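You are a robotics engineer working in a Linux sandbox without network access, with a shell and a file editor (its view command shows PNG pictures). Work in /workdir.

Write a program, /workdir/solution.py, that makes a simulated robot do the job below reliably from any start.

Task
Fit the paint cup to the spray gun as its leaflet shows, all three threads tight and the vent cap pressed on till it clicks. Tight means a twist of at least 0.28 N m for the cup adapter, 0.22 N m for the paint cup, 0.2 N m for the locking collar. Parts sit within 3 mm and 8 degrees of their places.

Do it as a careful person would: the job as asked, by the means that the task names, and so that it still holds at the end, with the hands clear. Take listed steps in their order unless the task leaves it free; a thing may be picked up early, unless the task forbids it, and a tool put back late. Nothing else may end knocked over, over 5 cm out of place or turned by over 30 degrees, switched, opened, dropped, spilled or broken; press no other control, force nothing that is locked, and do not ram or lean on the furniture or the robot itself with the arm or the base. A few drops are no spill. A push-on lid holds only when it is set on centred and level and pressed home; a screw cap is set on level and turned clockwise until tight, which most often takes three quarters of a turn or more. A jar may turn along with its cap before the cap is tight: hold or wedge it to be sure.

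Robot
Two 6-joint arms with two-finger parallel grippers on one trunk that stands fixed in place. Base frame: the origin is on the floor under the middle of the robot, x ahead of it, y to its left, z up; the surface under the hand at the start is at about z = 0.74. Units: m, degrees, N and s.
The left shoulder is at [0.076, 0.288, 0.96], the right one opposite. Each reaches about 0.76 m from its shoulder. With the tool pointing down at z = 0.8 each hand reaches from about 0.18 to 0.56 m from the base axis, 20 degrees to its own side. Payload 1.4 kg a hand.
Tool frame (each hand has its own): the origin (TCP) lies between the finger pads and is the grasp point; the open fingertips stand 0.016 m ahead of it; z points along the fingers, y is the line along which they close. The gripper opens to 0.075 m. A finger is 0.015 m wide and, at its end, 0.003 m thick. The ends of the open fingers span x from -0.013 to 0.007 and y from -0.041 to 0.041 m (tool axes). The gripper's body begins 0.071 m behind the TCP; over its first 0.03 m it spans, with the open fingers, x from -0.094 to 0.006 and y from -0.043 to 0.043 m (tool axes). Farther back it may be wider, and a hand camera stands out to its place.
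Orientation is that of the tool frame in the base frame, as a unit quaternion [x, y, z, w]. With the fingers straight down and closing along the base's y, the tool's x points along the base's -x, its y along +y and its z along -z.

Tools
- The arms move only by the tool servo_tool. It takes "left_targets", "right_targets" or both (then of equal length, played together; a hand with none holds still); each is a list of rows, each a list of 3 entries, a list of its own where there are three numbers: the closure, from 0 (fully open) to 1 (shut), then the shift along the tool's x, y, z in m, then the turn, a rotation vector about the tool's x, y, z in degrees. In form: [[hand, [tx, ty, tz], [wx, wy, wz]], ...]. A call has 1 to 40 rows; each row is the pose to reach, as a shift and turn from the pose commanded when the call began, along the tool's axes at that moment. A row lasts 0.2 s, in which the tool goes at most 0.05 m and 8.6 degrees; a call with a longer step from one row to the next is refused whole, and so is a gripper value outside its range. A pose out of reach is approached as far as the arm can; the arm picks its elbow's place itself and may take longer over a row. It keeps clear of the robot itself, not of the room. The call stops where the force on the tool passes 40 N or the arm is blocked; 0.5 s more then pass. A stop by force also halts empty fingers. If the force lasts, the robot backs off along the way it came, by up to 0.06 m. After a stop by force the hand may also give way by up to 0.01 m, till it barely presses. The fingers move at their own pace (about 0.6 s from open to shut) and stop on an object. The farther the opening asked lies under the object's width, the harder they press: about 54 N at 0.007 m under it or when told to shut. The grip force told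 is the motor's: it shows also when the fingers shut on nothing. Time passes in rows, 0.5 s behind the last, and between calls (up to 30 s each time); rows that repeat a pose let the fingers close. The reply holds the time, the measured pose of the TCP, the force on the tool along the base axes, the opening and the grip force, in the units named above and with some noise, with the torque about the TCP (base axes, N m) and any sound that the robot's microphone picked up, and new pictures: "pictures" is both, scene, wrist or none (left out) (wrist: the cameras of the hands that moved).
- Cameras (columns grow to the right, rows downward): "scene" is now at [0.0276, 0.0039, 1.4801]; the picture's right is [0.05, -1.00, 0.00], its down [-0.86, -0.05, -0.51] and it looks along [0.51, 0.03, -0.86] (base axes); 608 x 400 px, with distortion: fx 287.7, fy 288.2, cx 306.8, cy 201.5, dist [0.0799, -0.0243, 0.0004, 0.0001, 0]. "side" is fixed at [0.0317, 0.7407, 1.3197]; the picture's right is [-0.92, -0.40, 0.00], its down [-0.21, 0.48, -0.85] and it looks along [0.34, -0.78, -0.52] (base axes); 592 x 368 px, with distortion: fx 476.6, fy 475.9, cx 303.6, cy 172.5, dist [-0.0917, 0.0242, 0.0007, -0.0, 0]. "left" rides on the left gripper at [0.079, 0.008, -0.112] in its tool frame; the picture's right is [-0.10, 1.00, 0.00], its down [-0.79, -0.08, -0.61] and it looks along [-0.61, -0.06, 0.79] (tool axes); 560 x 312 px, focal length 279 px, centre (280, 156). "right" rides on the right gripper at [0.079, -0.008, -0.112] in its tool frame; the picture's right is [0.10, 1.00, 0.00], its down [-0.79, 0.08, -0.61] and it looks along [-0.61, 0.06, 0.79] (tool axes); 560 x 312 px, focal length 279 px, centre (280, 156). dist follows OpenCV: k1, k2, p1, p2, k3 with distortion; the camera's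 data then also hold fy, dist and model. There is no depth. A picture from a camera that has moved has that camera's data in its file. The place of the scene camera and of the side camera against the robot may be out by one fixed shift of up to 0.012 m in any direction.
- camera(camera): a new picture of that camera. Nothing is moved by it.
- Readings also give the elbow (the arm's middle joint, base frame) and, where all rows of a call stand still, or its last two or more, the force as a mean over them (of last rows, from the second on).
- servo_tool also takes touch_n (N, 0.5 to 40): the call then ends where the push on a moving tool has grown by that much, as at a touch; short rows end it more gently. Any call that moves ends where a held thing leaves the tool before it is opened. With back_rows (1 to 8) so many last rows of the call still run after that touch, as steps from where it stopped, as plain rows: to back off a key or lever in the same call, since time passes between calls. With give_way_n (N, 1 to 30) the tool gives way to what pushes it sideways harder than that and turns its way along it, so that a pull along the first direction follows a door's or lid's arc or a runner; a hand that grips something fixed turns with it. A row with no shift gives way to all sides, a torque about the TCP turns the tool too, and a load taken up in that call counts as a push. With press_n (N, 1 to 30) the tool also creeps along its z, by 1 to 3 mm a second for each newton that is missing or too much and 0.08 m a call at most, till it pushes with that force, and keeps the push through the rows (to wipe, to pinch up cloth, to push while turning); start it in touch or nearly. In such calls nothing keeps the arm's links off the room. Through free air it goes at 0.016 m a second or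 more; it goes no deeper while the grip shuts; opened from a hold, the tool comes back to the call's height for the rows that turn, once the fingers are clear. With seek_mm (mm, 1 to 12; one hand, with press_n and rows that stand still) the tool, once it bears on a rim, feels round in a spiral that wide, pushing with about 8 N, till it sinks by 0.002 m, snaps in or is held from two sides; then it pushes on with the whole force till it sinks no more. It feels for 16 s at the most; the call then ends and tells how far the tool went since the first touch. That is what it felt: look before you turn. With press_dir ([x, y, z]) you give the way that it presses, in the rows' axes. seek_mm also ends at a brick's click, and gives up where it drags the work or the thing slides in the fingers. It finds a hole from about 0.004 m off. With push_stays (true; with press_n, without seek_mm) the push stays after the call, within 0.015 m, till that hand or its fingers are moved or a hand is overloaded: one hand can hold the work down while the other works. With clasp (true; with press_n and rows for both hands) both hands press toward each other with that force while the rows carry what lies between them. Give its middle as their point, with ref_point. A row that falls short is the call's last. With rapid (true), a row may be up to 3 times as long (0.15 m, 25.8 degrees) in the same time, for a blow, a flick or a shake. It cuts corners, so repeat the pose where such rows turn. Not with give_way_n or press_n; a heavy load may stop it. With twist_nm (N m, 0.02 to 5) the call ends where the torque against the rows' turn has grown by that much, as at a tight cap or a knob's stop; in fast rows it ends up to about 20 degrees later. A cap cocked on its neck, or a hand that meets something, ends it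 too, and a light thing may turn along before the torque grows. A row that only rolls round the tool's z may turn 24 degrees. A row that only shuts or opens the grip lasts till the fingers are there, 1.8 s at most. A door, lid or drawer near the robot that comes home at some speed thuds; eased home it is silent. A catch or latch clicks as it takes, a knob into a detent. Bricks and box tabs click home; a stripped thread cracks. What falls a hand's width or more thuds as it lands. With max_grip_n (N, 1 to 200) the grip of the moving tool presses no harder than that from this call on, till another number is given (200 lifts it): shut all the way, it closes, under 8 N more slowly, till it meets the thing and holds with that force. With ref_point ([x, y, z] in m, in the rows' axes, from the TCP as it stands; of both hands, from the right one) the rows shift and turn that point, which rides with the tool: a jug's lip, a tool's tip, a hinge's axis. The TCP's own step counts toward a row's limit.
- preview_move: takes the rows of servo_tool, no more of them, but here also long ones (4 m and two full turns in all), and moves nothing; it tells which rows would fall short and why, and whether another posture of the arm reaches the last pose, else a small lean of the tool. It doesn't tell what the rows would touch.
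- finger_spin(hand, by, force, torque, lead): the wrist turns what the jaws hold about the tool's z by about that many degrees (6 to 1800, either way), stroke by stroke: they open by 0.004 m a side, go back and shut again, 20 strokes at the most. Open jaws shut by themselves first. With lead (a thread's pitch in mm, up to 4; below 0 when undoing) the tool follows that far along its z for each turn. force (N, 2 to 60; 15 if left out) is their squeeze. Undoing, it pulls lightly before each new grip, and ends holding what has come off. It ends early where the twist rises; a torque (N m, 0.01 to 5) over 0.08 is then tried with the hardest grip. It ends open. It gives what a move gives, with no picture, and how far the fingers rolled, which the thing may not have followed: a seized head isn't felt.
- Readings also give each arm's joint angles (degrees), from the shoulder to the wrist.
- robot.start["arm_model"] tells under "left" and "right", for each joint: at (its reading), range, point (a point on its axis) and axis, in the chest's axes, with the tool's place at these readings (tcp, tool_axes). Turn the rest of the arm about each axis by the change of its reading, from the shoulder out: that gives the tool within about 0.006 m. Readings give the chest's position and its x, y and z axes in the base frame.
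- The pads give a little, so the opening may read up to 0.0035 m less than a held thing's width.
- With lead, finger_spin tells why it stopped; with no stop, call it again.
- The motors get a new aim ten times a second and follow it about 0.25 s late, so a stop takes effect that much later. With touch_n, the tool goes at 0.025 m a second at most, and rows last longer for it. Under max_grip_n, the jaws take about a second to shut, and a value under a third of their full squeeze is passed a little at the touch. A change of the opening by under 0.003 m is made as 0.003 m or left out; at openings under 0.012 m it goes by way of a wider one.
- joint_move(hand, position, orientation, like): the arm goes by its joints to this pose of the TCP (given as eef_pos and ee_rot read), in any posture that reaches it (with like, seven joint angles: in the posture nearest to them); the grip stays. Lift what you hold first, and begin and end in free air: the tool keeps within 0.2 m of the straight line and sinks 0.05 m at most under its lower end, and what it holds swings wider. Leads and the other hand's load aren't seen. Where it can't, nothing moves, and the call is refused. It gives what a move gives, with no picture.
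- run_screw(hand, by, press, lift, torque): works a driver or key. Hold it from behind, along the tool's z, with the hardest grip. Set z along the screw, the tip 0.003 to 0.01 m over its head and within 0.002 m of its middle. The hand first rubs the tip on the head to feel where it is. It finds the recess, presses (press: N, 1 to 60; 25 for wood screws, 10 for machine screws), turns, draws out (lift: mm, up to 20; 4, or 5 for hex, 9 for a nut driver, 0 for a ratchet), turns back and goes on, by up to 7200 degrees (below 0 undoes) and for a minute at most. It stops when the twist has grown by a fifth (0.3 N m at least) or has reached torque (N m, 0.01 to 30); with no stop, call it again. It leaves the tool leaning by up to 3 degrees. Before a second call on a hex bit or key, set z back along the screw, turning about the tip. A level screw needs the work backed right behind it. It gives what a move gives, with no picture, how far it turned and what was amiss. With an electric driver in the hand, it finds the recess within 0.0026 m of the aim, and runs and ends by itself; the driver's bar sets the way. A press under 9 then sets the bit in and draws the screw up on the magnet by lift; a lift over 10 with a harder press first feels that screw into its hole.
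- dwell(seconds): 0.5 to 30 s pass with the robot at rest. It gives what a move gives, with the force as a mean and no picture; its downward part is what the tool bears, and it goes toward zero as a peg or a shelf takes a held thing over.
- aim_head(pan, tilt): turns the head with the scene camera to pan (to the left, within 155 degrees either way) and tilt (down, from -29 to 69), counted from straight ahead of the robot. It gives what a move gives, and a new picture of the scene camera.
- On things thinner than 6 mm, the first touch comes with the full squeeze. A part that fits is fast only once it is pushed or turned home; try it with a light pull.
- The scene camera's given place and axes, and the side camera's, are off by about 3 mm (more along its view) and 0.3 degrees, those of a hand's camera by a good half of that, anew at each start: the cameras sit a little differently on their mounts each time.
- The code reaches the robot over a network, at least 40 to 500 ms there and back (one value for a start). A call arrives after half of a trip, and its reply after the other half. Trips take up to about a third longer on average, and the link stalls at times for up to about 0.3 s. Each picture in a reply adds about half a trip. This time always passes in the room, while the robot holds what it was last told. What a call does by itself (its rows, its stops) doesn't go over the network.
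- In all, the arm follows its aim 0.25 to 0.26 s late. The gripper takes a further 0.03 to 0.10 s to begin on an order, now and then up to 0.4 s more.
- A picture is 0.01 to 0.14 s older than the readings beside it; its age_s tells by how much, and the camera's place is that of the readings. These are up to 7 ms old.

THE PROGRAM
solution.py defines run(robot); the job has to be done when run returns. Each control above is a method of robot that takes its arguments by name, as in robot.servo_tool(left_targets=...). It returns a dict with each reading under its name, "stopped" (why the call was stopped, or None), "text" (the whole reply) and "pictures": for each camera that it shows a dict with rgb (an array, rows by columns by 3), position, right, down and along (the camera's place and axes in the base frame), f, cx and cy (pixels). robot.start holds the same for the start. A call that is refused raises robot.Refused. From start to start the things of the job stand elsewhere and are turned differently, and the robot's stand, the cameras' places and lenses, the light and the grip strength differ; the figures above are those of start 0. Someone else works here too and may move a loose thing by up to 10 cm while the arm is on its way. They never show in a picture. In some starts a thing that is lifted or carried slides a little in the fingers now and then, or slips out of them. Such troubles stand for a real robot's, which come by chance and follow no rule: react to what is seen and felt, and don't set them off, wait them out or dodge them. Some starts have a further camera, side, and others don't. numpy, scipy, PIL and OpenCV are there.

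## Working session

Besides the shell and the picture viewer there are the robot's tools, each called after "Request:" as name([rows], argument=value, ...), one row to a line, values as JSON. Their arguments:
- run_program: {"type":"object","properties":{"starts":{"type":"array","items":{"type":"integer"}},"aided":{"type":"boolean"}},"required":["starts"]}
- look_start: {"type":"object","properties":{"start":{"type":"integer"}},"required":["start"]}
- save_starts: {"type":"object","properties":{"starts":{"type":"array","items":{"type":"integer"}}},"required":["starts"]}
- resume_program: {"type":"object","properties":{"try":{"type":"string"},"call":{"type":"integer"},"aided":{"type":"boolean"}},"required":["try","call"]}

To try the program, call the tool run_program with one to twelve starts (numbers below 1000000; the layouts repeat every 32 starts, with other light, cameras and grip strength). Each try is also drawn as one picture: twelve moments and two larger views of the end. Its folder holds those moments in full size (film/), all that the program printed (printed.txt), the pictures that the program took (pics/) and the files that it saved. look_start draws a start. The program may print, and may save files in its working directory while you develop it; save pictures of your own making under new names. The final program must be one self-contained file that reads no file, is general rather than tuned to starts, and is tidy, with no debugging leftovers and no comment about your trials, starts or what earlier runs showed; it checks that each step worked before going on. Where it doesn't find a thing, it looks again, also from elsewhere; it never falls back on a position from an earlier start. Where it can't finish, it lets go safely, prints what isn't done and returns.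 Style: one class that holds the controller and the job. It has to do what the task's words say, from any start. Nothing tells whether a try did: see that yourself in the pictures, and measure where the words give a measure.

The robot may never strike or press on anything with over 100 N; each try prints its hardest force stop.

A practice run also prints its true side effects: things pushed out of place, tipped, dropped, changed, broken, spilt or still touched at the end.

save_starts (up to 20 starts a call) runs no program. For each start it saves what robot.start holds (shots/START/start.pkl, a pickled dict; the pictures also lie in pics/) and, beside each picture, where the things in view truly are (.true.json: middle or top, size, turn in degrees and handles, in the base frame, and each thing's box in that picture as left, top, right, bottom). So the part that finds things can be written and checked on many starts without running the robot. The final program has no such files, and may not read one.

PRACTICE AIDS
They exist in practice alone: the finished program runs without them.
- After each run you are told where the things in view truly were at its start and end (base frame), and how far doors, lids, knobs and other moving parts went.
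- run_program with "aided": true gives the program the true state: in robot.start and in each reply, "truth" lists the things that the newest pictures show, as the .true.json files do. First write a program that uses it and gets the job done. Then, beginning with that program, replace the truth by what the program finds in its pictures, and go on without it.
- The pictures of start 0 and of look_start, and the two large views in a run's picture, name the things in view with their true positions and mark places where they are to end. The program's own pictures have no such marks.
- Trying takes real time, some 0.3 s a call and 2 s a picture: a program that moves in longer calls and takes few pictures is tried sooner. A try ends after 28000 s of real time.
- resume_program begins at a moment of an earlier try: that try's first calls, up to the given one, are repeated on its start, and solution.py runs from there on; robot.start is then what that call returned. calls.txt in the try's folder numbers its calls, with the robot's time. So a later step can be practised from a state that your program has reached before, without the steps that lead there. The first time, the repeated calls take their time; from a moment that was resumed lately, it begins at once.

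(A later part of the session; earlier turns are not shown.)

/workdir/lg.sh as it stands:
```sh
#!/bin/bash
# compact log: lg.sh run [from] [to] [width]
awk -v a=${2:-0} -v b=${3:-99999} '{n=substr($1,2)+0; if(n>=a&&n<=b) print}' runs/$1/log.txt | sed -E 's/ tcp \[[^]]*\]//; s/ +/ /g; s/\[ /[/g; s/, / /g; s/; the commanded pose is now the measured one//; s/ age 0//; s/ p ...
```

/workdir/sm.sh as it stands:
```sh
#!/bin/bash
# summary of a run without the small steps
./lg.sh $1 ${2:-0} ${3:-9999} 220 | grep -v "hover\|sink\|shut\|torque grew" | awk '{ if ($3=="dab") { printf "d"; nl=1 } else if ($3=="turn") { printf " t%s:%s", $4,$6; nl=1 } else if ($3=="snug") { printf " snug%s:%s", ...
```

Request:
run_program(starts=[225,226,227,230,231,232,234,235,237,238,240,250], aided=true)

```text
start 225: the program ran to its end; ended at 1744 s after 1000 calls; force stops 0; side effects: none; picture: runs/025_start225/film.png
truly, at the start (base frame, m): sealing ring middle [0.263, 0.432, 0.753], turned 138.0 degrees; plug filter middle [0.359, 0.331, 0.761], turned 92.0 degrees; cup liner middle [0.263, 0.188, 0.771], turned -17.0 degrees; paint strainer middle [0.199, 0.045, 0.757], turned -104.0 degrees; cup lid middle [0.456, -0.005, 0.763], turned -117.0 degrees; cup adapter middle [0.452, 0.252, 0.762], turned -100.0 degrees; paint cup middle [0.42, 0.095, 0.78], turned 102.0 degrees; locking collar middle [0.224, -0.17, 0.767], turned 104.0 degrees; vent cap middle [0.225, -0.101, 0.756], turned 51.0 degrees; spray gun middle [0.347, 0.086, 0.817], turned -90.0 degrees; gun parts board middle [0.327, 0.103, 0.791], turned -90.0 degrees; spray gun leaflet middle [0.616, 0.115, 0.873], turned -92.0 degrees
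truly, at the end (base frame, m): sealing ring middle [0.348, 0.104, 0.867], turned 20.0 degrees; plug filter middle [0.347, 0.104, 0.897], turned 57.0 degrees; cup liner middle [0.347, 0.104, 0.933], turned 61.0 degrees; paint strainer middle [0.347, 0.104, 0.955], turned 140.0 degrees; cup lid middle [0.348, 0.103, 0.972], turned -133.0 degrees; cup adapter middle [0.347, 0.104, 0.884], turned 138.0 degrees; paint cup middle [0.347, 0.104, 0.916], turned 36.0 degrees; locking collar middle [0.347, 0.104, 0.954], turned -146.0 degrees; vent cap middle [0.348, 0.103, 0.986], turned 162.0 degrees; spray gun middle [0.347, 0.086, 0.817], turned -90.0 degrees; gun parts board middle [0.327, 0.103, 0.791], turned -90.0 degrees; spray gun leaflet middle [0.616, 0.115, 0.873], turned -92.0 degrees
Setback: the sealing ring is no longer where it was.
The sealing ring is fitted.
The cup adapter is fitted.
The plug filter is fitted.
The paint cup is fitted.
The cup liner is fitted.
The paint strainer is fitted.
The cup lid is fitted.
The locking collar is fitted.
The vent cap is fitted.

start 226: the program ran to its end; ended at 1549 s after 976 calls; force stops 0; side effects: none; picture: runs/025_start226/film.png
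truly, at the start (base frame, m): sealing ring middle [0.357, 0.273, 0.753], turned 18.0 degrees; plug filter middle [0.499, 0.339, 0.761], turned 82.0 degrees; cup liner middle [0.594, 0.331, 0.771], turned 71.0 degrees; paint strainer middle [0.473, -0.201, 0.757], turned 81.0 degrees; cup lid middle [0.386, -0.224, 0.763], turned 142.0 degrees; cup adapter middle [0.368, 0.223, 0.762], turned 124.0 degrees; paint cup middle [0.638, -0.116, 0.766], turned 68.0 degrees; locking collar middle [0.387, 0.072, 0.767], turned 169.0 degrees; vent cap middle [0.476, -0.278, 0.756], turned 17.0 degrees; gun parts board middle [0.477, 0.053, 0.791], turned -90.0 degrees; spray gun middle [0.497, 0.036, 0.817], turned -90.0 degrees; spray gun leaflet middle [0.759, 0.16, 0.873], turned -90.0 degrees
truly, at the end (base frame, m): sealing ring middle [0.497, 0.053, 0.867], turned -102.0 degrees; plug filter middle [0.497, 0.054, 0.897], turned 38.0 degrees; cup liner middle [0.498, 0.054, 0.933], turned 0.0 degrees; paint strainer middle [0.498, 0.054, 0.955], turned 118.0 degrees; cup lid middle [0.498, 0.054, 0.972], turned -169.0 degrees; cup adapter middle [0.497, 0.054, 0.884], turned 63.0 degrees; paint cup middle [0.497, 0.054, 0.916], turned 159.0 degrees; locking collar middle [0.497, 0.054, 0.954], turned 109.0 degrees; vent cap middle [0.498, 0.054, 0.986], turned 27.0 degrees; spray gun middle [0.497, 0.036, 0.817], turned -90.0 degrees; gun parts board middle [0.477, 0.053, 0.791], turned -90.0 degrees
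The sealing ring is fitted.
The cup adapter is fitted.
The plug filter is fitted.
The paint cup is fitted.
The cup liner is fitted.
The paint strainer is fitted.
The cup lid is fitted.
The locking collar is fitted.
The vent cap is fitted.

start 227: the program ran to its end; ended at 1379 s after 948 calls; force stops 0; side effects: none; picture: runs/025_start227/film.png
truly, at the start (base frame, m): sealing ring middle [0.239, 0.325, 0.749], turned 122.0 degrees; plug filter middle [0.426, 0.158, 0.761], turned -108.0 degrees; cup liner middle [0.233, 0.004, 0.768], turned -36.0 degrees; paint strainer middle [0.255, 0.154, 0.757], turned -26.0 degrees; cup lid middle [0.287, -0.133, 0.763], turned -23.0 degrees; cup adapter middle [0.495, 0.083, 0.762], turned 120.0 degrees; paint cup middle [0.396, 0.308, 0.78], turned -81.0 degrees; locking collar middle [0.503, -0.041, 0.767], turned -77.0 degrees; vent cap middle [0.378, -0.266, 0.756], turned -34.0 degrees; spray gun middle [0.397, -0.014, 0.817], turned -90.0 degrees; gun parts board middle [0.377, 0.003, 0.791], turned -90.0 degrees
truly, at the end (base frame, m): sealing ring middle [0.397, 0.003, 0.867], turned -167.0 degrees; plug filter middle [0.397, 0.003, 0.897], turned -106.0 degrees; cup liner middle [0.398, 0.003, 0.933], turned 163.0 degrees; paint strainer middle [0.398, 0.004, 0.955], turned -1.0 degrees; cup lid middle [0.398, 0.004, 0.972], turned -64.0 degrees; cup adapter middle [0.397, 0.003, 0.884], turned -116.0 degrees; paint cup middle [0.397, 0.003, 0.916], turned -100.0 degrees; locking collar middle [0.397, 0.003, 0.954], turned -146.0 degrees; vent cap middle [0.398, 0.004, 0.986], turned 28.0 degrees; spray gun middle [0.397, -0.014, 0.817], turned -90.0 degrees; gun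 parts board middle [0.377, 0.003, 0.791], turned -90.0 degrees
The sealing ring is fitted.
The cup adapter is fitted.
The plug filter is fitted.
The paint cup is fitted.
The cup liner is fitted.
The paint strainer is fitted.
The cup lid is fitted.
The locking collar is fitted.
The vent cap is fitted.

start 230: the program ran to its end; ended at 1829 s after 1076 calls; force stops 0; side effects: none; picture: runs/025_start230/film.png
truly, at the start (base frame, m): sealing ring middle [0.347, -0.101, 0.753], turned 87.0 degrees; plug filter middle [0.385, 0.361, 0.752], turned -25.0 degrees; cup liner middle [0.376, 0.162, 0.771], turned 106.0 degrees; paint strainer middle [0.24, 0.119, 0.755], turned -30.0 degrees; cup lid middle [0.277, -0.359, 0.759], turned -16.0 degrees; cup adapter middle [0.283, 0.209, 0.762], turned -64.0 degrees; paint cup middle [0.273, 0.338, 0.78], turned -145.0 degrees; locking collar middle [0.298, -0.031, 0.767], turned 78.0 degrees; vent cap middle [0.496, -0.219, 0.756], turned -108.0 degrees; spray gun middle [0.397, -0.014, 0.817], turned -90.0 degrees; gun parts board middle [0.377, 0.003, 0.791], turned -90.0 degrees
truly, at the end (base frame, m): sealing ring middle [0.398, 0.003, 0.867], turned 75.0 degrees; plug filter middle [0.397, 0.004, 0.897], turned 9.0 degrees; cup liner middle [0.397, 0.004, 0.933], turned 115.0 degrees; paint strainer middle [0.398, 0.004, 0.955], turned -145.0 degrees; cup lid middle [0.398, 0.004, 0.972], turned 83.0 degrees; cup adapter middle [0.397, 0.004, 0.884], turned 142.0 degrees; paint cup middle [0.397, 0.004, 0.916], turned 170.0 degrees; locking collar middle [0.397, 0.004, 0.954], turned 113.0 degrees; vent cap middle [0.398, 0.004, 0.986], turned -79.0 degrees; spray gun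 middle [0.397, -0.014, 0.817], turned -90.0 degrees; gun parts board middle [0.377, 0.003, 0.791], turned -90.0 degrees
The sealing ring is fitted.
The cup adapter is fitted.
The plug filter is fitted.
Setback: the paint cup has slid in the fingers.
The paint cup is fitted.
The cup liner is fitted.
Setback: the paint strainer slipped out of the fingers.
The paint strainer is fitted.
Setback: the cup lid slipped out of the fingers.
Setback: the cup lid slipped out of the fingers.
The cup lid is fitted.
The locking collar is fitted.
The vent cap is fitted.

start 231: the program ran to its end; ended at 2077 s after 1080 calls; force stops 0; side effects: none; picture: runs/025_start231/film.png
truly, at the start (base frame, m): sealing ring middle [0.266, 0.097, 0.753], turned 39.0 degrees; plug filter middle [0.393, 0.398, 0.761], turned -128.0 degrees; cup liner middle [0.399, 0.259, 0.771], turned -40.0 degrees; paint strainer middle [0.505, -0.284, 0.757], turned -115.0 degrees; cup lid middle [0.272, -0.28, 0.763], turned -104.0 degrees; cup adapter middle [0.315, 0.029, 0.762], turned 78.0 degrees; paint cup middle [0.562, 0.188, 0.765], turned -98.0 degrees; locking collar middle [0.424, -0.098, 0.767], turned -105.0 degrees; vent cap middle [0.432, -0.333, 0.747], turned -81.0 degrees; spray gun middle [0.397, 0.036, 0.817], turned -90.0 degrees; gun parts board middle [0.377, 0.053, 0.791], turned -90.0 degrees; spray gun leaflet middle [0.685, -0.03, 0.873], turned -91.0 degrees
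truly, at the end (base frame, m): sealing ring middle [0.397, 0.054, 0.867], turned 47.0 degrees; plug filter middle [0.397, 0.054, 0.897], turned -153.0 degrees; cup liner middle [0.397, 0.054, 0.933], turned -19.0 degrees; paint strainer middle [0.397, 0.054, 0.955], turned -157.0 degrees; cup lid middle [0.397, 0.054, 0.972], turned -135.0 degrees; cup adapter middle [0.397, 0.054, 0.884], turned 53.0 degrees; paint cup middle [0.397, 0.054, 0.916], turned 145.0 degrees; locking collar middle [0.397, 0.054, 0.954], turned -94.0 degrees; vent cap middle [0.397, 0.054, 0.986], turned -176.0 degrees; spray gun middle [0.397, 0.037, 0.817], turned -90.0 degrees; gun parts board middle [0.376, 0.054, 0.791], turned -90.0 degrees
The sealing ring is fitted.
The cup adapter is fitted.
The plug filter is fitted.
The paint cup is fitted.
The cup liner is fitted.
The paint strainer is fitted.
The cup lid is fitted.
The locking collar is fitted.
The vent cap is fitted.

start 232: the program ran to its end; ended at 1498 s after 1025 calls; force stops 0; side effects: none; picture: runs/025_start232/film.png
truly, at the start (base frame, m): sealing ring middle [0.346, 0.321, 0.753], turned -139.0 degrees; plug filter middle [0.284, 0.299, 0.761], turned -117.0 degrees; cup liner middle [0.232, 0.161, 0.768], turned 91.0 degrees; paint strainer middle [0.434, -0.356, 0.754], turned -35.0 degrees; cup lid middle [0.501, -0.143, 0.763], turned 121.0 degrees; cup adapter middle [0.502, 0.175, 0.762], turned 41.0 degrees; paint cup middle [0.284, 0.033, 0.78], turned 46.0 degrees; locking collar middle [0.233, -0.196, 0.765], turned -93.0 degrees; vent cap middle [0.328, -0.104, 0.756], turned 44.0 degrees; spray gun middle [0.397, -0.014, 0.817], turned -90.0 degrees; gun parts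 board middle [0.377, 0.003, 0.791], turned -90.0 degrees; spray gun leaflet middle [0.664, -0.026, 0.873], turned -89.0 degrees
truly, at the end (base frame, m): sealing ring middle [0.397, 0.004, 0.867], turned 30.0 degrees; plug filter middle [0.397, 0.003, 0.897], turned 161.0 degrees; cup liner middle [0.397, 0.003, 0.933], turned -72.0 degrees; paint strainer middle [0.398, 0.003, 0.955], turned 97.0 degrees; cup lid middle [0.398, 0.003, 0.972], turned 76.0 degrees; cup adapter middle [0.397, 0.004, 0.884], turned -19.0 degrees; paint cup middle [0.397, 0.004, 0.916], turned 152.0 degrees; locking collar middle [0.397, 0.004, 0.954], turned -163.0 degrees; vent cap middle [0.398, 0.003, 0.987], turned -23.0 degrees; spray gun middle [0.397, -0.014, 0.817], turned -90.0 degrees; gun parts board middle [0.377, 0.003, 0.791], turned -90.0 degrees
The sealing ring is fitted.
The cup adapter is fitted.
The plug filter is fitted.
The paint cup is fitted.
The cup liner is fitted.
The paint strainer is fitted.
The cup lid is fitted.
The locking collar is fitted.
The vent cap is fitted.

start 234: the program ran to its end; ended at 1851 s after 1089 calls; force stops 0; side effects: none; picture: runs/025_start234/film.png
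truly, at the start (base frame, m): sealing ring middle [0.295, 0.092, 0.753], turned 1.0 degrees; plug filter middle [0.386, 0.326, 0.761], turned 6.0 degrees; cup liner middle [0.526, 0.265, 0.767], turned -9.0 degrees; paint strainer middle [0.311, -0.006, 0.757], turned 41.0 degrees; cup lid middle [0.287, -0.116, 0.763], turned 150.0 degrees; cup adapter middle [0.358, 0.403, 0.762], turned -179.0 degrees; paint cup middle [0.252, 0.364, 0.78], turned -156.0 degrees; locking collar middle [0.461, 0.105, 0.767], turned -165.0 degrees; vent cap middle [0.337, 0.135, 0.756], turned -47.0 degrees; spray gun middle [0.397, 0.086, 0.817], turned -90.0 degrees; gun parts board middle [0.377, 0.103, 0.791], turned -90.0 degrees
truly, at the end (base frame, m): sealing ring middle [0.396, 0.104, 0.867], turned 31.0 degrees; plug filter middle [0.396, 0.104, 0.897], turned -28.0 degrees; cup liner middle [0.396, 0.103, 0.933], turned -50.0 degrees; paint strainer middle [0.396, 0.104, 0.955], turned -37.0 degrees; cup lid middle [0.396, 0.104, 0.972], turned 152.0 degrees; cup adapter middle [0.396, 0.104, 0.884], turned 124.0 degrees; paint cup middle [0.396, 0.104, 0.916], turned -143.0 degrees; locking collar middle [0.396, 0.104, 0.954], turned -15.0 degrees; vent cap middle [0.396, 0.104, 0.986], turned -123.0 degrees; spray gun middle [0.396, 0.087, 0.817], turned -90.0 degrees; gun parts board middle [0.376, 0.104, 0.791], turned -90.0 degrees
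The sealing ring is fitted.
The cup adapter is fitted.
The plug filter is fitted.
The paint cup is fitted.
The cup liner is fitted.
The paint strainer is fitted.
The cup lid is fitted.
The locking collar is fitted.
The vent cap is fitted.

start 235: the program ran to its end; ended at 1463 s after 1004 calls; force stops 0; side effects: none; picture: runs/025_start235/film.png
truly, at the start (base frame, m): sealing ring middle [0.495, 0.217, 0.753], turned 8.0 degrees; plug filter middle [0.43, 0.34, 0.761], turned 108.0 degrees; cup liner middle [0.62, -0.015, 0.768], turned 138.0 degrees; paint strainer middle [0.44, 0.052, 0.757], turned -176.0 degrees; cup lid middle [0.62, -0.32, 0.759], turned -66.0 degrees; cup adapter middle [0.445, 0.272, 0.762], turned -43.0 degrees; paint cup middle [0.453, -0.157, 0.78], turned -133.0 degrees; locking collar middle [0.348, 0.062, 0.767], turned -10.0 degrees; vent cap middle [0.454, -0.293, 0.756], turned 87.0 degrees; spray gun middle [0.497, -0.014, 0.817], turned -90.0 degrees; gun parts board middle [0.477, 0.003, 0.791], turned -90.0 degrees
truly, at the end (base frame, m): sealing ring middle [0.497, 0.003, 0.867], turned 28.0 degrees; plug filter middle [0.497, 0.003, 0.897], turned 79.0 degrees; cup liner middle [0.497, 0.003, 0.933], turned 134.0 degrees; paint strainer middle [0.497, 0.004, 0.955], turned -111.0 degrees; cup lid middle [0.498, 0.004, 0.972], turned -29.0 degrees; cup adapter middle [0.497, 0.003, 0.884], turned -91.0 degrees; paint cup middle [0.497, 0.003, 0.916], turned -97.0 degrees; locking collar middle [0.497, 0.003, 0.954], turned -71.0 degrees; vent cap middle [0.498, 0.004, 0.986], turned 118.0 degrees; spray gun middle [0.497, -0.014, 0.817], turned -90.0 degrees; gun parts board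 middle [0.477, 0.003, 0.791], turned -90.0 degrees
The sealing ring is fitted.
The cup adapter is fitted.
The plug filter is fitted.
The paint cup is fitted.
The cup liner is fitted.
The paint strainer is fitted.
The cup lid is fitted.
The locking collar is fitted.
The vent cap is fitted.

start 237: the program ran to its end; ended at 1691 s after 1052 calls; force stops 0; side effects: none; picture: runs/025_start237/film.png
truly, at the start (base frame, m): sealing ring middle [0.3, 0.327, 0.753], turned -161.0 degrees; plug filter middle [0.491, 0.41, 0.761], turned -118.0 degrees; cup liner middle [0.303, 0.21, 0.771], turned -121.0 degrees; paint strainer middle [0.337, 0.068, 0.757], turned -94.0 degrees; cup lid middle [0.284, -0.139, 0.759], turned 61.0 degrees; cup adapter middle [0.433, 0.451, 0.762], turned -165.0 degrees; paint cup middle [0.387, 0.313, 0.78], turned -95.0 degrees; locking collar middle [0.544, 0.169, 0.767], turned 130.0 degrees; vent cap middle [0.52, -0.028, 0.756], turned -178.0 degrees; spray gun middle [0.447, 0.086, 0.817], turned -90.0 degrees; gun parts board middle [0.427, 0.103, 0.791], turned -90.0 degrees
truly, at the end (base frame, m): sealing ring middle [0.447, 0.104, 0.867], turned 7.0 degrees; plug filter middle [0.447, 0.104, 0.897], turned -134.0 degrees; cup liner middle [0.447, 0.104, 0.933], turned -118.0 degrees; paint strainer middle [0.447, 0.104, 0.955], turned -124.0 degrees; cup lid middle [0.448, 0.104, 0.972], turned 167.0 degrees; cup adapter middle [0.447, 0.104, 0.884], turned 39.0 degrees; paint cup middle [0.447, 0.104, 0.916], turned -124.0 degrees; locking collar middle [0.447, 0.104, 0.954], turned 93.0 degrees; vent cap middle [0.448, 0.104, 0.986], turned 155.0 degrees; spray gun middle [0.447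, 0.086, 0.817], turned -90.0 degrees; gun parts board middle [0.427, 0.103, 0.791], turned -90.0 degrees
The sealing ring is fitted.
The cup adapter is fitted.
The plug filter is fitted.
The paint cup is fitted.
The cup liner is fitted.
The paint strainer is fitted.
The cup lid is fitted.
The locking collar is fitted.
The vent cap is fitted.

start 238: the program ran to its end; ended at 1747 s after 841 calls; force stops 0; side effects: none; picture: runs/025_start238/film.png
truly, at the start (base frame, m): sealing ring middle [0.513, 0.119, 0.75], turned 47.0 degrees; plug filter middle [0.248, 0.144, 0.761], turned 63.0 degrees; cup liner middle [0.447, 0.071, 0.771], turned -19.0 degrees; paint strainer middle [0.273, -0.296, 0.757], turned -16.0 degrees; cup lid middle [0.482, -0.345, 0.763], turned -96.0 degrees; cup adapter middle [0.233, -0.163, 0.757], turned -122.0 degrees; paint cup middle [0.259, 0.297, 0.78], turned 19.0 degrees; locking collar middle [0.322, -0.188, 0.767], turned 165.0 degrees; vent cap middle [0.341, -0.386, 0.756], turned 83.0 degrees; spray gun middle [0.397, -0.064, 0.817], turned -90.0 degrees; gun parts board middle [0.377, -0.047, 0.791], turned -90.0 degrees; spray gun leaflet middle [0.658, -0.123, 0.873], turned -95.0 degrees
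truly, at the end (base frame, m): sealing ring middle [0.398, -0.047, 0.867], turned 3.0 degrees; plug filter middle [0.248, 0.144, 0.761], turned 63.0 degrees; cup liner middle [0.447, 0.071, 0.771], turned -19.0 degrees; paint strainer middle [0.367, -0.29, 0.757], turned 8.0 degrees; cup lid middle [0.482, -0.345, 0.763], turned -96.0 degrees; cup adapter middle [0.399, -0.086, 0.869], turned -6.0 degrees; paint cup middle [0.259, 0.297, 0.78], turned 19.0 degrees; locking collar middle [0.322, -0.188, 0.767], turned 165.0 degrees; vent cap middle [0.341, -0.386, 0.756], turned 83.0 degrees; spray gun middle [0.398, -0.065, 0.817], turned -90.0 degrees; gun parts board middle [0.377, -0.047, 0.791], turned -90.0 degrees; spray gun leaflet middle [0.658, -0.123, 0.873], turned -95.0 degrees
The sealing ring is fitted.
Setback: the cup adapter is no longer where it was.
Setback: the cup adapter is no longer where it was.
Setback: the cup adapter is no longer where it was.
Setback: the fingers missed the cup adapter.
Setback: the cup adapter is no longer where it was.
Setback: the fingers missed the cup adapter.
Setback: the cup adapter is no longer where it was.
capped

start 240: the program ran to its end; ended at 2091 s after 1128 calls; force stops 0; side effects: none; picture: runs/025_start240/film.png
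truly, at the start (base frame, m): sealing ring middle [0.48, 0.348, 0.753], turned 145.0 degrees; plug filter middle [0.448, 0.132, 0.761], turned -14.0 degrees; cup liner middle [0.489, 0.193, 0.771], turned 94.0 degrees; paint strainer middle [0.274, 0.099, 0.757], turned 38.0 degrees; cup lid middle [0.253, 0.016, 0.763], turned 88.0 degrees; cup adapter middle [0.304, 0.404, 0.762], turned -17.0 degrees; paint cup middle [0.323, 0.277, 0.78], turned 73.0 degrees; locking collar middle [0.241, -0.061, 0.766], turned 10.0 degrees; vent cap middle [0.236, -0.129, 0.747], turned 78.0 degrees; spray gun middle [0.397, 0.086, 0.817], turned -90.0 degrees; gun parts board middle [0.377, 0.103, 0.791], turned -90.0 degrees; spray gun leaflet middle [0.633, 0.195, 0.873], turned -90.0 degrees
truly, at the end (base frame, m): sealing ring middle [0.397, 0.103, 0.867], turned 165.0 degrees; plug filter middle [0.378, 0.084, 0.761], turned -162.0 degrees; cup liner middle [0.489, 0.193, 0.771], turned 94.0 degrees; paint strainer middle [0.274, 0.099, 0.757], turned 37.0 degrees; cup lid middle [0.253, 0.016, 0.763], turned 88.0 degrees; cup adapter middle [0.397, 0.104, 0.884], turned 75.0 degrees; paint cup middle [0.412, 0.233, 0.775], turned 69.0 degrees; locking collar middle [0.24, -0.061, 0.766], turned 10.0 degrees; vent cap middle [0.236, -0.129, 0.747], turned 78.0 degrees; spray gun middle [0.397, 0.086, 0.817], turned -90.0 degrees; gun parts board middle [0.377, 0.103, 0.791], turned -90.0 degrees; spray gun leaflet middle [0.633, 0.195, 0.873], turned -90.0 degrees
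The sealing ring is fitted.
Setback: the cup adapter slipped out of the fingers.
The cup adapter is fitted.
Setback: the plug filter is no longer where it was.
Setback: the plug filter is no longer where it was.
Setback: the plug filter was not found.
Setback: the plug filter is no longer where it was.
Setback: the plug filter is no longer where it was.
Setback: the plug filter is no longer where it was.
capped

start 250: the program ran to its end; ended at 1651 s after 989 calls; force stops 0; side effects: none; picture: runs/025_start250/film.png
truly, at the start (base frame, m): sealing ring middle [0.482, 0.086, 0.753], turned -11.0 degrees; plug filter middle [0.37, 0.258, 0.761], turned 79.0 degrees; cup liner middle [0.526, 0.227, 0.767], turned 15.0 degrees; paint strainer middle [0.37, 0.171, 0.757], turned 80.0 degrees; cup lid middle [0.351, -0.191, 0.763], turned -155.0 degrees; cup adapter middle [0.442, 0.154, 0.762], turned -8.0 degrees; paint cup middle [0.283, 0.462, 0.767], turned -127.0 degrees; locking collar middle [0.256, -0.271, 0.767], turned -108.0 degrees; vent cap middle [0.209, -0.018, 0.747], turned 2.0 degrees; spray gun middle [0.397, 0.036, 0.817], turned -90.0 degrees; spray gun leaflet middle [0.642, -0.067, 0.873], turned -93.0 degrees; gun parts board middle [0.377, 0.053, 0.791], turned -90.0 degrees
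truly, at the end (base frame, m): sealing ring middle [0.397, 0.054, 0.867], turned -123.0 degrees; plug filter middle [0.397, 0.054, 0.897], turned -4.0 degrees; cup liner middle [0.397, 0.053, 0.933], turned -13.0 degrees; paint strainer middle [0.397, 0.053, 0.955], turned -25.0 degrees; cup lid middle [0.396, 0.054, 0.972], turned -100.0 degrees; cup adapter middle [0.397, 0.054, 0.884], turned -140.0 degrees; paint cup middle [0.397, 0.054, 0.916], turned 124.0 degrees; locking collar middle [0.397, 0.054, 0.954], turned -148.0 degrees; vent cap middle [0.396, 0.054, 0.986], turned -142.0 degrees; spray gun middle [0.397, 0.036, 0.817], turned -90.0 degrees; gun parts board middle [0.377, 0.054, 0.791], turned -90.0 degrees
The sealing ring is fitted.
The cup adapter is fitted.
The plug filter is fitted.
The paint cup is fitted.
The cup liner is fitted.
The paint strainer is fitted.
The cup lid is fitted.
The locking collar is fitted.
The vent cap is fitted.
```

```bash
cd /workdir; ./sm.sh 025_start238 56 900 170 | head -120
```

```text
[56 86] inlet [394.1 -47.1 862.7] sup 0.44 1304 {'left': array([-0.4 -0.  -0.5 -3.8 1.1 7.2]) 'right': array([-0.5 0.  -0.2 -3.2 -0.  0.1])}
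[56 86] spot collar 0.77 [-75.3 -139.4 -95.9] tilt 1 vs truth [-0.3 1.6 0.1] tilt 0
[56 86] spot lid 0.69 [84.5 -296.7 -102. ] tilt 1 vs truth [-0.5 1.3 -2. ] tilt 0
[56 86] spot strainer 0.78 [-124.8 -247.3 -104.6] tilt 2 vs truth [-0.8 1.7 1.4] tilt 0
[56 86] spot ring 0.59 [114.1 166.7 -116.6] tilt 40 vs truth [-1.9 0.7 -3.6] tilt 37
[56 86] spot cap 0.75 [-57.4 -337.4 -107.6] tilt 1 vs truth [-1.4 1.6 -0.6] tilt 0
[56 86] spot adapter 0.64 [-163.5 -116.3 -102.5] tilt 22 vs truth [0.5 -0.3 3.5] tilt 23
[56 86] spot filter 0.64 [-149.2 189.5 -100.1] tilt 2 vs truth [-0.2 -1.5 1.9] tilt 0
[56 86] spot liner 0.67 [49.8 118.6 -93.3] tilt 1 vs truth [-0.2 0.6 -1.3] tilt 0
[56 86] spot cup 0.55 [-138.7 343. -81.3] tilt 1 vs truth [-0.7 -1. 1.7] tilt 0
[56 86] ==== sealing ring real 388
[62 127] close ring 0.69 [115.8 164.3 -117.4] tilt 39 vs truth [-0.2 -1.7 -4.4] tilt 37
[62 127] plan ring left r 11 pitch 50 level 10.4 contact 6.5 play 20 cost 0.0/2.5 z [19.3 1. -98.1] 
[65 133] sight 0.58 sup 0.61 moved [1.2 1.3 0.5] own [100.5 -6.1 -145.5]
[73 145] grip own 0.55 0 1.7 vs truth [3.3 -0.2 -4.4] tilt 37
[76 151] grip own 0.48 0 1.2 vs truth [3.2 -2.4 -0.4] tilt 1
[84 165] line ring own 0.84 0 0.7 sup 0.60 0.64 at [-4.2 3.3 26.4] lean 0.2 gun [0.4 0.2] vs truth [0. 0.4 0.4] tilt 1
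d
[100 195] line ring own 0.72 0 1.2 sup 0.53 0.55 at [0.2 -0.2 1.4] lean 2.1 gun [0.2 -0.1] vs truth [-0.9 -1.2 0.4] tilt 2
[111 214] inspect ring 0.77 at [0.2 -0.3 0.1] lean 0.5 gun [0.1 0. ] vs truth [-0.8 -1.2 0.1] tilt 0
[111 214] ==== cup adapter real 554
[117 225] close adapter 0.69 [-166.7 -114. -103. ] tilt 23 vs truth [-2.7 1. 3. ] tilt 23
[117 225] gone filter 0.30
[117 225] plan adapter right r 13 pitch -40 level 12.0 contact 9.5 play 20 cost 1.3/3.2 z [-15. -40.7 -90.1] 
[120 234] sight 0.56 sup 0.67 moved [-1.9 -0.3 3.2] own [34.9 -17.7 -165.8]
[126 244] grip own 0.61 0 0.0 vs truth [-4.2 0.8 6.5] tilt 23
[129 250] grip own 0.30 0 1.6 vs truth [-1.9 1. 3.3] tilt 1
[137 262] line adapter own 0.79 0 0.0 sup 0.43 0.63 at [1.4 3.1 17.1] lean 0.3 gun [0.3 0.1] vs truth [0.6 3.1 1.1] tilt 1
dddddddddd
[158 301] line adapter own 0.76 0 0.0 sup 0.43 0.63 at [-0.1 1.4 12.1] lean 1.1 gun [0.2 -0. ] vs truth [0.1 6.6 2.1] tilt 1
dddddddddd
[179 339] line adapter own 0.81 0 0.0 sup 0.45 0.64 at [-1. 0.7 11.4] lean 0.3 gun [0.2 0. ] vs truth [1. 7.7 2.4] tilt 2
dddddddddd
[200 378] line adapter own 0.82 0 0.0 sup 0.43 0.64 at [-0.9 0.3 12.3] lean 0.3 gun [0.2 -0. ] vs truth [0.1 9.3 3.3] tilt 2
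dddddddddd
[221 417] line adapter own 0.76 0 0.0 sup 0.44 0.63 at [-0.9 0.2 11.8] lean 0.3 gun [0.3 -0. ] vs truth [0.3 10.1 3.8] tilt 1
dddddddddd
[242 456] line adapter own 0.78 0 1.6 sup 0.45 0.62 at [-1.2 -0.1 12.2] lean 0.3 gun [0.2 -0.1] vs truth [0.9 11.8 4.2] tilt 2
dddddddddd
[263 495] line adapter own 0.76 0 0.0 sup 0.52 0.60 at [-2.2 -2.1 11.8] lean 0.9 gun [0.1 -0. ] vs truth [1. 10.8 3.8] tilt 2
dddddddddd
[284 534] line adapter own 0.73 0 0.0 sup 0.48 0.61 at [-0.5 1. 12.4] lean 0.6 gun [0.3 -0. ] vs truth [1.6 13. 4.4] tilt 2
dddddddddd
[305 573] line adapter own 0.72 0 1.0 sup 0.49 0.61 at [-1.1 0.7 12.3] lean 0.8 gun [0.3 -0.1] vs truth [1.1 13.4 4.3] tilt 3
dddddddddd
[326 612] line adapter own 0.68 0 1.6 sup 0.50 0.64 at [-1.3 2.2 12.6] lean 0.6 gun [0.2 -0.1] vs truth [0.9 15.1 4.6] tilt 2
dddddddddd
[347 652] line adapter own 0.76 0 1.0 sup 0.47 0.63 at [-6.6 5.7 11.8] lean 2.2 gun [0.3 0.1] vs truth [-5. 21.5 4.8] tilt 4
[356 664] line adapter own 0.62 0 8.1 sup 0.47 0.49 at [-2. 2.5 -6.1] lean 2.6 gun [0. -0.1] vs truth [-0.4 23.4 -10.2] tilt 4
[367 684] inspect adapter 0.27 at [1. -10.4 -9.7] lean 33.6 gun [0. -0.] vs truth [5.6 23.1 3.1] tilt 90
[373 696] spot adapter NONE 2
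[382 709] spot adapter 0.23 [-131.3 345.3 -96.7] tilt 27 vs truth [-132.3 383.3 -102.7] tilt 90
[390 738] close adapter 0.10 [-129.8 356.8 -98.9] tilt 104 vs truth [-130.8 394.8 -104.9] tilt 90
[416 778] spot adapter 0.28 [-123.1 -214. -95.9] tilt 30 vs truth [-124.1 -176. -101.9] tilt 90
[422 811] close adapter 0.25 [-120.3 -217. -101.5] tilt 123 vs truth [-121.3 -179. -107.5] tilt 90
[474 903] spot adapter 0.23 [-131.4 -232.2 -98. ] tilt 26 vs truth [-132.4 -194.2 -104. ] tilt 90
[480 942] close adapter 0.25 [-129.6 -233. -98.3] tilt 38 vs truth [-130.6 -195. -104.3] tilt 90
[480 942] gone cap 0.38
[480 942] gone adapter 0.20
[480 942] plan adapter right r 13 pitch 50 level 19.0 contact 4.0 play 20 cost 3.0/6.0 z [4.6 20.8 -97.7] 
[483 951] sight 0.01 sup 0.25 moved [-0.7 -1.1 -0.5] own [31.5 94.9 -141. ]
[483 951] SETBACK the cup adapter is no longer where it was
[489 961] close adapter 0.02 [-140.3 -230.9 -99.6] tilt 155 vs truth [-141.3 -192.9 -105.6] tilt 90
[498 975] spot adapter 0.29 [-53.2 -212.3 -101.2] tilt 40 vs truth [-54.2 -174.3 -107.2] tilt 90
[504 996] close adapter 0.29 [-52.4 -219.4 -96.4] tilt 121 vs truth [-53.4 -181.4 -102.4] tilt 90
[532 1039] spot adapter 0.29 [-62.1 -224.5 -98.2] tilt 27 vs truth [-63.1 -186.5 -104.2] tilt 90
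[538 1060] close adapter 0.29 [-60.5 -216.8 -99.6] tilt 44 vs truth [-61.5 -178.8 -105.6] tilt 90
[538 1060] gone adapter 0.25
[538 1060] plan adapter right r 13 pitch 20 level 10.0 contact 10.0 play 20 cost 0.1/1.3 z [-39.8 -9. -91.3] 
[541 1070] sight 0.16 sup 0.25 moved [-0.9 -6.2 -1.5] own [23.7 6.6 -178.7]
[541 1070] SETBACK the cup adapter is no longer where it was
[547 1080] close adapter 0.29 [-47.9 -219.4 -98.2] tilt 117 vs truth [-48.9 -181.4 -104.2] tilt 90
[556 1096] spot adapter 0.28 [-51.8 -211.8 -99.7] tilt 29 vs truth [-52.8 -173.8 -105.7] tilt 90
[562 1117] close adapter 0.29 [-53.1 -213.1 -100.9] tilt 79 vs truth [-54.1 -175.1 -106.9] tilt 90
[590 1161] spot adapter 0.27 [-63.5 -221. -98. ] tilt 33 vs truth [-64.5 -183. -104. ] tilt 90
[596 1186] close adapter 0.29 [-60.6 -216.4 -98.7] tilt 45 vs truth [-61.6 -178.4 -104.7] tilt 90
[596 1186] gone strainer 0.02
[596 1186] gone adapter 0.24
[602 1196] close strainer 0.12 [-129.2 -228.4 -98.4] tilt 55 vs truth [-78.2 17.6 7.6] tilt 0
[611 1213] spot strainer 0.89 [-51.7 -221.5 -107.6] tilt 1 vs truth [-0.7 24.5 -1.6] tilt 0
[617 1226] close strainer 0.84 [-51.5 -222.3 -107.9] tilt 0 vs truth [-0.5 23.7 -1.9] tilt 0
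[617 1226] plan adapter right r 13 pitch 55 level 15.8 contact 7.0 play 20 cost 1.2/3.6 z [18.4 -18.8 -96.5] 
[620 1235] sight 0.25 sup 0.27 moved [-2.3 -3.1 -3.2] own [104.9 -27.3 -141.8]
[620 1235] SETBACK the cup adapter is no longer where it was
[626 1244] close adapter 0.20 [-64. -217.5 -95.1] tilt 30 vs truth [-65. -179.5 -101.1] tilt 90
[635 1259] spot adapter 0.28 [-62.4 -224.3 -97.6] tilt 25 vs truth [-63.4 -186.3 -103.6] tilt 90
[641 1286] close adapter 0.25 [-59.3 -220.5 -97.8] tilt 103 vs truth [-60.3 -182.5 -103.8] tilt 90
[669 1329] spot adapter 0.27 [-61.8 -216.4 -100.2] tilt 40 vs truth [-62.8 -178.4 -106.2] tilt 90
[675 1366] close adapter 0.27 [-53.5 -211.4 -98.9] tilt 27 vs truth [-54.5 -173.4 -104.9] tilt 90
[675 1366] gone lid 0.34
[675 1366] gone adapter 0.24
[675 1366] plan adapter right r 13 pitch 50 level 19.0 contact 4.0 play 20 cost 1.9/4.8 z [0.8 -39.2 -92. ] 
[678 1375] sight 0.32 sup 0.29 moved [1.7 0.3 -1.3] own [9.5 -117.3 -121.2]
[682 1382] SETBACK the fingers missed the cup adapter
[689 1393] close adapter 0.27 [-35.1 -207.1 -100.1] tilt 111 vs truth [-36.1 -169.1 -106.1] tilt 90
[698 1409] spot adapter 0.25 [-35. -202.9 -98.7] tilt 26 vs truth [-36. -164.9 -104.7] tilt 90
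[704 1428] close adapter 0.21 [-37.8 -205.8 -99.4] tilt 41 vs truth [-38.8 -167.8 -105.4] tilt 90
[732 1472] spot adapter 0.28 [-24.6 -208.8 -100.6] tilt 75 vs truth [-25.6 -170.8 -106.6] tilt 90
[738 1493] close adapter 0.26 [-22.7 -211.2 -106.1] tilt 97 vs truth [-23.7 -173.2 -112.1] tilt 90
[738 1493] gone strainer 0.06
[738 1493] gone adapter 0.31
[744 1504] close strainer 0.70 [-31.5 -212.7 -108.2] tilt 0 vs truth [-0.5 24.3 -2.2] tilt 0
[744 1504] plan adapter right r 13 pitch -50 level 10.5 contact 12.5 play 20 cost 10.0/11.5 z [66.8 -38.2 -63.9] 
[747 1512] sight 0.27 sup 0.25 moved [1.1 1.3 -2.1] own [159.6 -44. -52.1]
[747 1512] SETBACK the cup adapter is no longer where it was
[754 1524] close adapter 0.29 [-31.4 -209.1 -103.3] tilt 160 vs truth [-32.4 -171.1 -109.3] tilt 90
[763 1539] spot adapter 0.30 [-41.9 -216. -99. ] tilt 26 vs truth [-42.9 -178. -105. ] tilt 90
[769 1563] close adapter 0.30 [-40.2 -217.3 -100.9] tilt 32 vs truth [-41.2 -179.3 -106.9] tilt 90
[769 1563] gone filter 0.38
[769 1563] gone cup 0.26
[769 1563] gone adapter 0.24
[769 1563] plan adapter right r 13 pitch 50 level 19.0 contact 4.0 play 20 cost 5.4/8.4 z [28.8 9.5 -95.3] 
[772 1573] sight 0.29 sup 0.31 moved [0.3 -0.4 -1.6] own [101.3 48.3 -134.4]
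[780 1585] SETBACK the fingers missed the cup adapter
[787 1595] close adapter 0.31 [-32.9 -215.4 -98.4] tilt 120 vs truth [-33.9 -177.4 -104.4] tilt 90
[796 1610] spot adapter 0.26 [-39.7 -224.3 -99.8] tilt 29 vs truth [-40.7 -186.3 -105.8] tilt 90
[802 1632] close adapter 0.27 [-31.5 -223.8 -101.9] tilt 120 vs truth [-32.5 -185.8 -107.9] tilt 90
[830 1676] spot adapter 0.26 [-41.1 -222.6 -98.7] tilt 24 vs truth [-42.1 -184.6 -104.7] tilt 90
[836 1704] close adapter 0.27 [-34.3 -212.5 -101.8] tilt 158 vs truth [-35.3 -174.5 -107.8] tilt 90
[836 1704] gone adapter 0.23
```

View /workdir/runs/025_start238/sheet0.png

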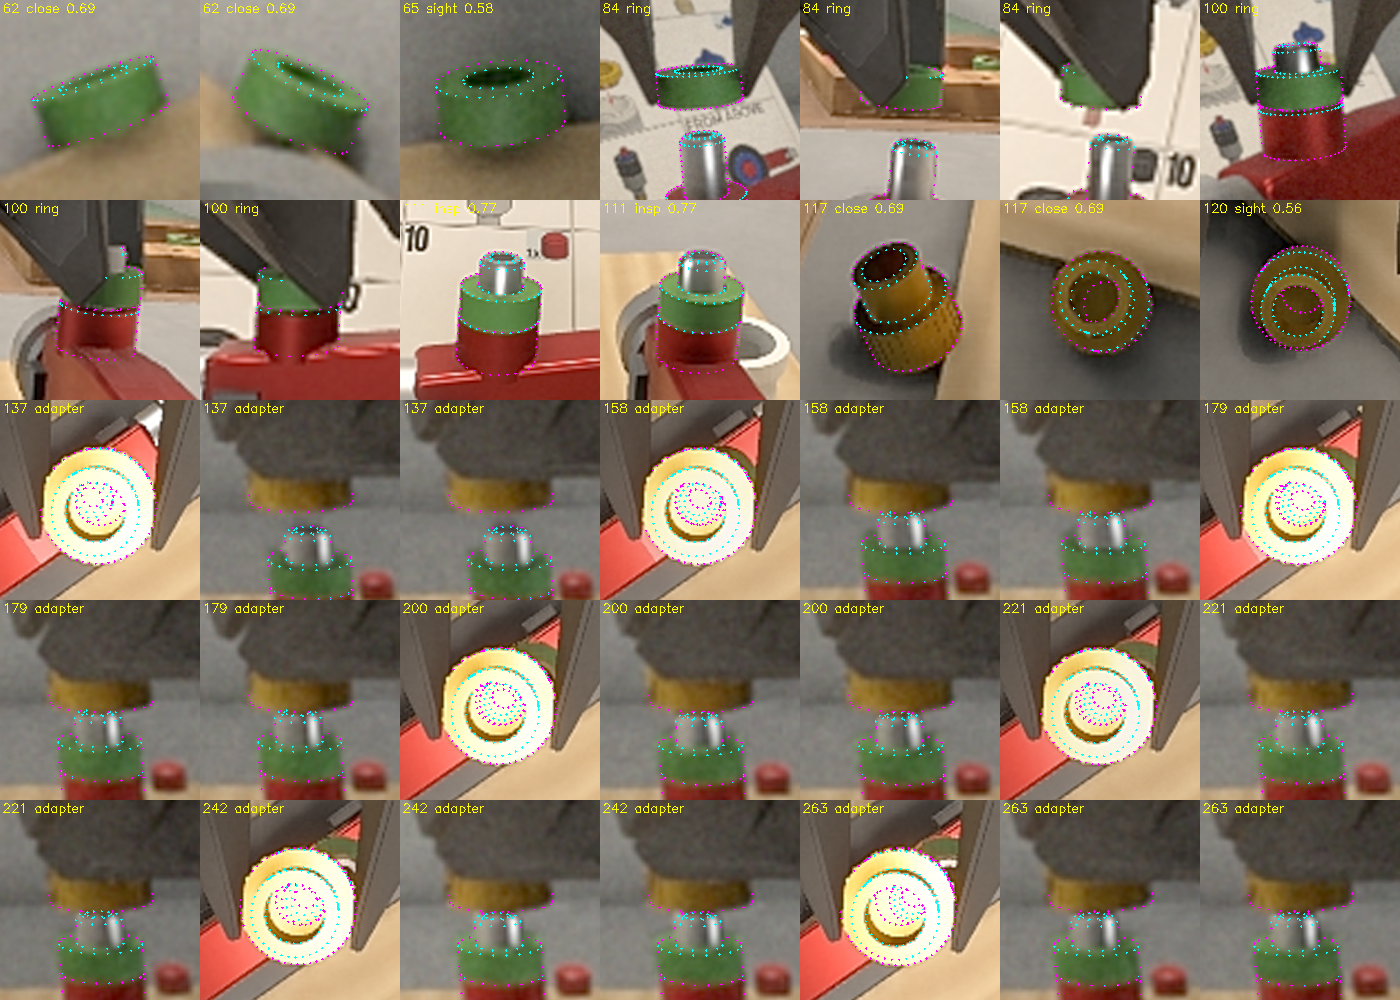

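```bash
cd /workdir; ./lg.sh 025_start238 126 160 170
```

```text
[126 244] grip own 0.61 0 0.0 vs truth [-4.2 0.8 6.5] tilt 23
[129 250] grip own 0.30 0 1.6 vs truth [-1.9 1. 3.3] tilt 1
[137 262] line adapter own 0.79 0 0.0 sup 0.43 0.63 at [1.4 3.1 17.1] lean 0.3 gun [0.3 0.1] vs truth [0.6 3.1 1.1] tilt 1
[139 266] hover part [0.7 0.8 11. ] lag [-0.5 0.8 -0.8] F [0.5 -0.6 0.1] T [0.01 -0.04 -0.01] w 0.0256 23.0
[140 267] hover part [-0.3 0.1 9.5] lag [-0.9 1. -1.3] F [0.7 0.0 0.1] T [0.0 0.0 -0.04] w 0.0256 22.4
[141 269] dab 9 part [1.7 -0.2 9.2] lag [0.7 0.8 4.8] F [-0.8 1.5 1.9] T [0.04 0.07 -0.02] w 0.0256 22.4
[142 272] dab 8 part [0.3 -0. 9.3] lag [0.1 0.9 4.9] F [1.2 0.9 2.5] T [0.03 0.03 0.0] w 0.0256 22.6
[143 274] dab 7 part [0.1 -1.1 9.4] lag [0.2 -0.2 5. ] F [-0.4 0.8 2.5] T [0.06 0.04 -0.03] w 0.0256 22.1
[144 276] dab 6 part [0.2 -1. 9.4] lag [0.3 -0.7 5. ] F [0.3 -1.4 1.2] T [0.02 0.05 0.0] w 0.0256 23.0
[145 279] dab 5 part [0.7 0.1 9. ] lag [0.8 -0.1 4.6] F [-0.4 0.3 2.1] T [0.05 0.04 0.0] w 0.0256 22.1
[146 281] dab 4 part [0.2 0.4 9.3] lag [0.7 0.3 4.9] F [0.1 1.7 2.6] T [-0.01 0.08 -0.04] w 0.0256 22.5
[147 284] dab 3 part [0.7 0.2 9.5] lag [1.2 0.3 5.1] F [0.5 0.5 1.3] T [0.04 0.02 0.02] w 0.0256 22.2
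[148 286] dab 2 part [0.5 -0.9 9.1] lag [1.3 -0.7 4.7] F [0.0 0.6 3.0] T [0.02 0.05 0.02] w 0.0256 22.3
[149 289] dab 1 part [0.7 -0.1 9.3] lag [1.8 -0.3 4.9] F [0.2 0.9 1.2] T [0.0 0.01 0.01] w 0.0256 22.8
[150 291] dab 0 part [0.1 -0.4 9.2] lag [1.6 -0.7 4.8] F [1.0 1.2 2.5] T [0.06 0.03 -0.01] w 0.0256 22.9
[158 301] line adapter own 0.76 0 0.0 sup 0.43 0.63 at [-0.1 1.4 12.1] lean 1.1 gun [0.2 -0. ] vs truth [0.1 6.6 2.1] tilt 1
[160 304] hover part [-0.9 1.1 10.7] lag [-0.4 -0.8 -2.2] F [-0.3 0.7 -0.4] T [-0.02 -0.01 0.01] w 0.0256 22.5
```

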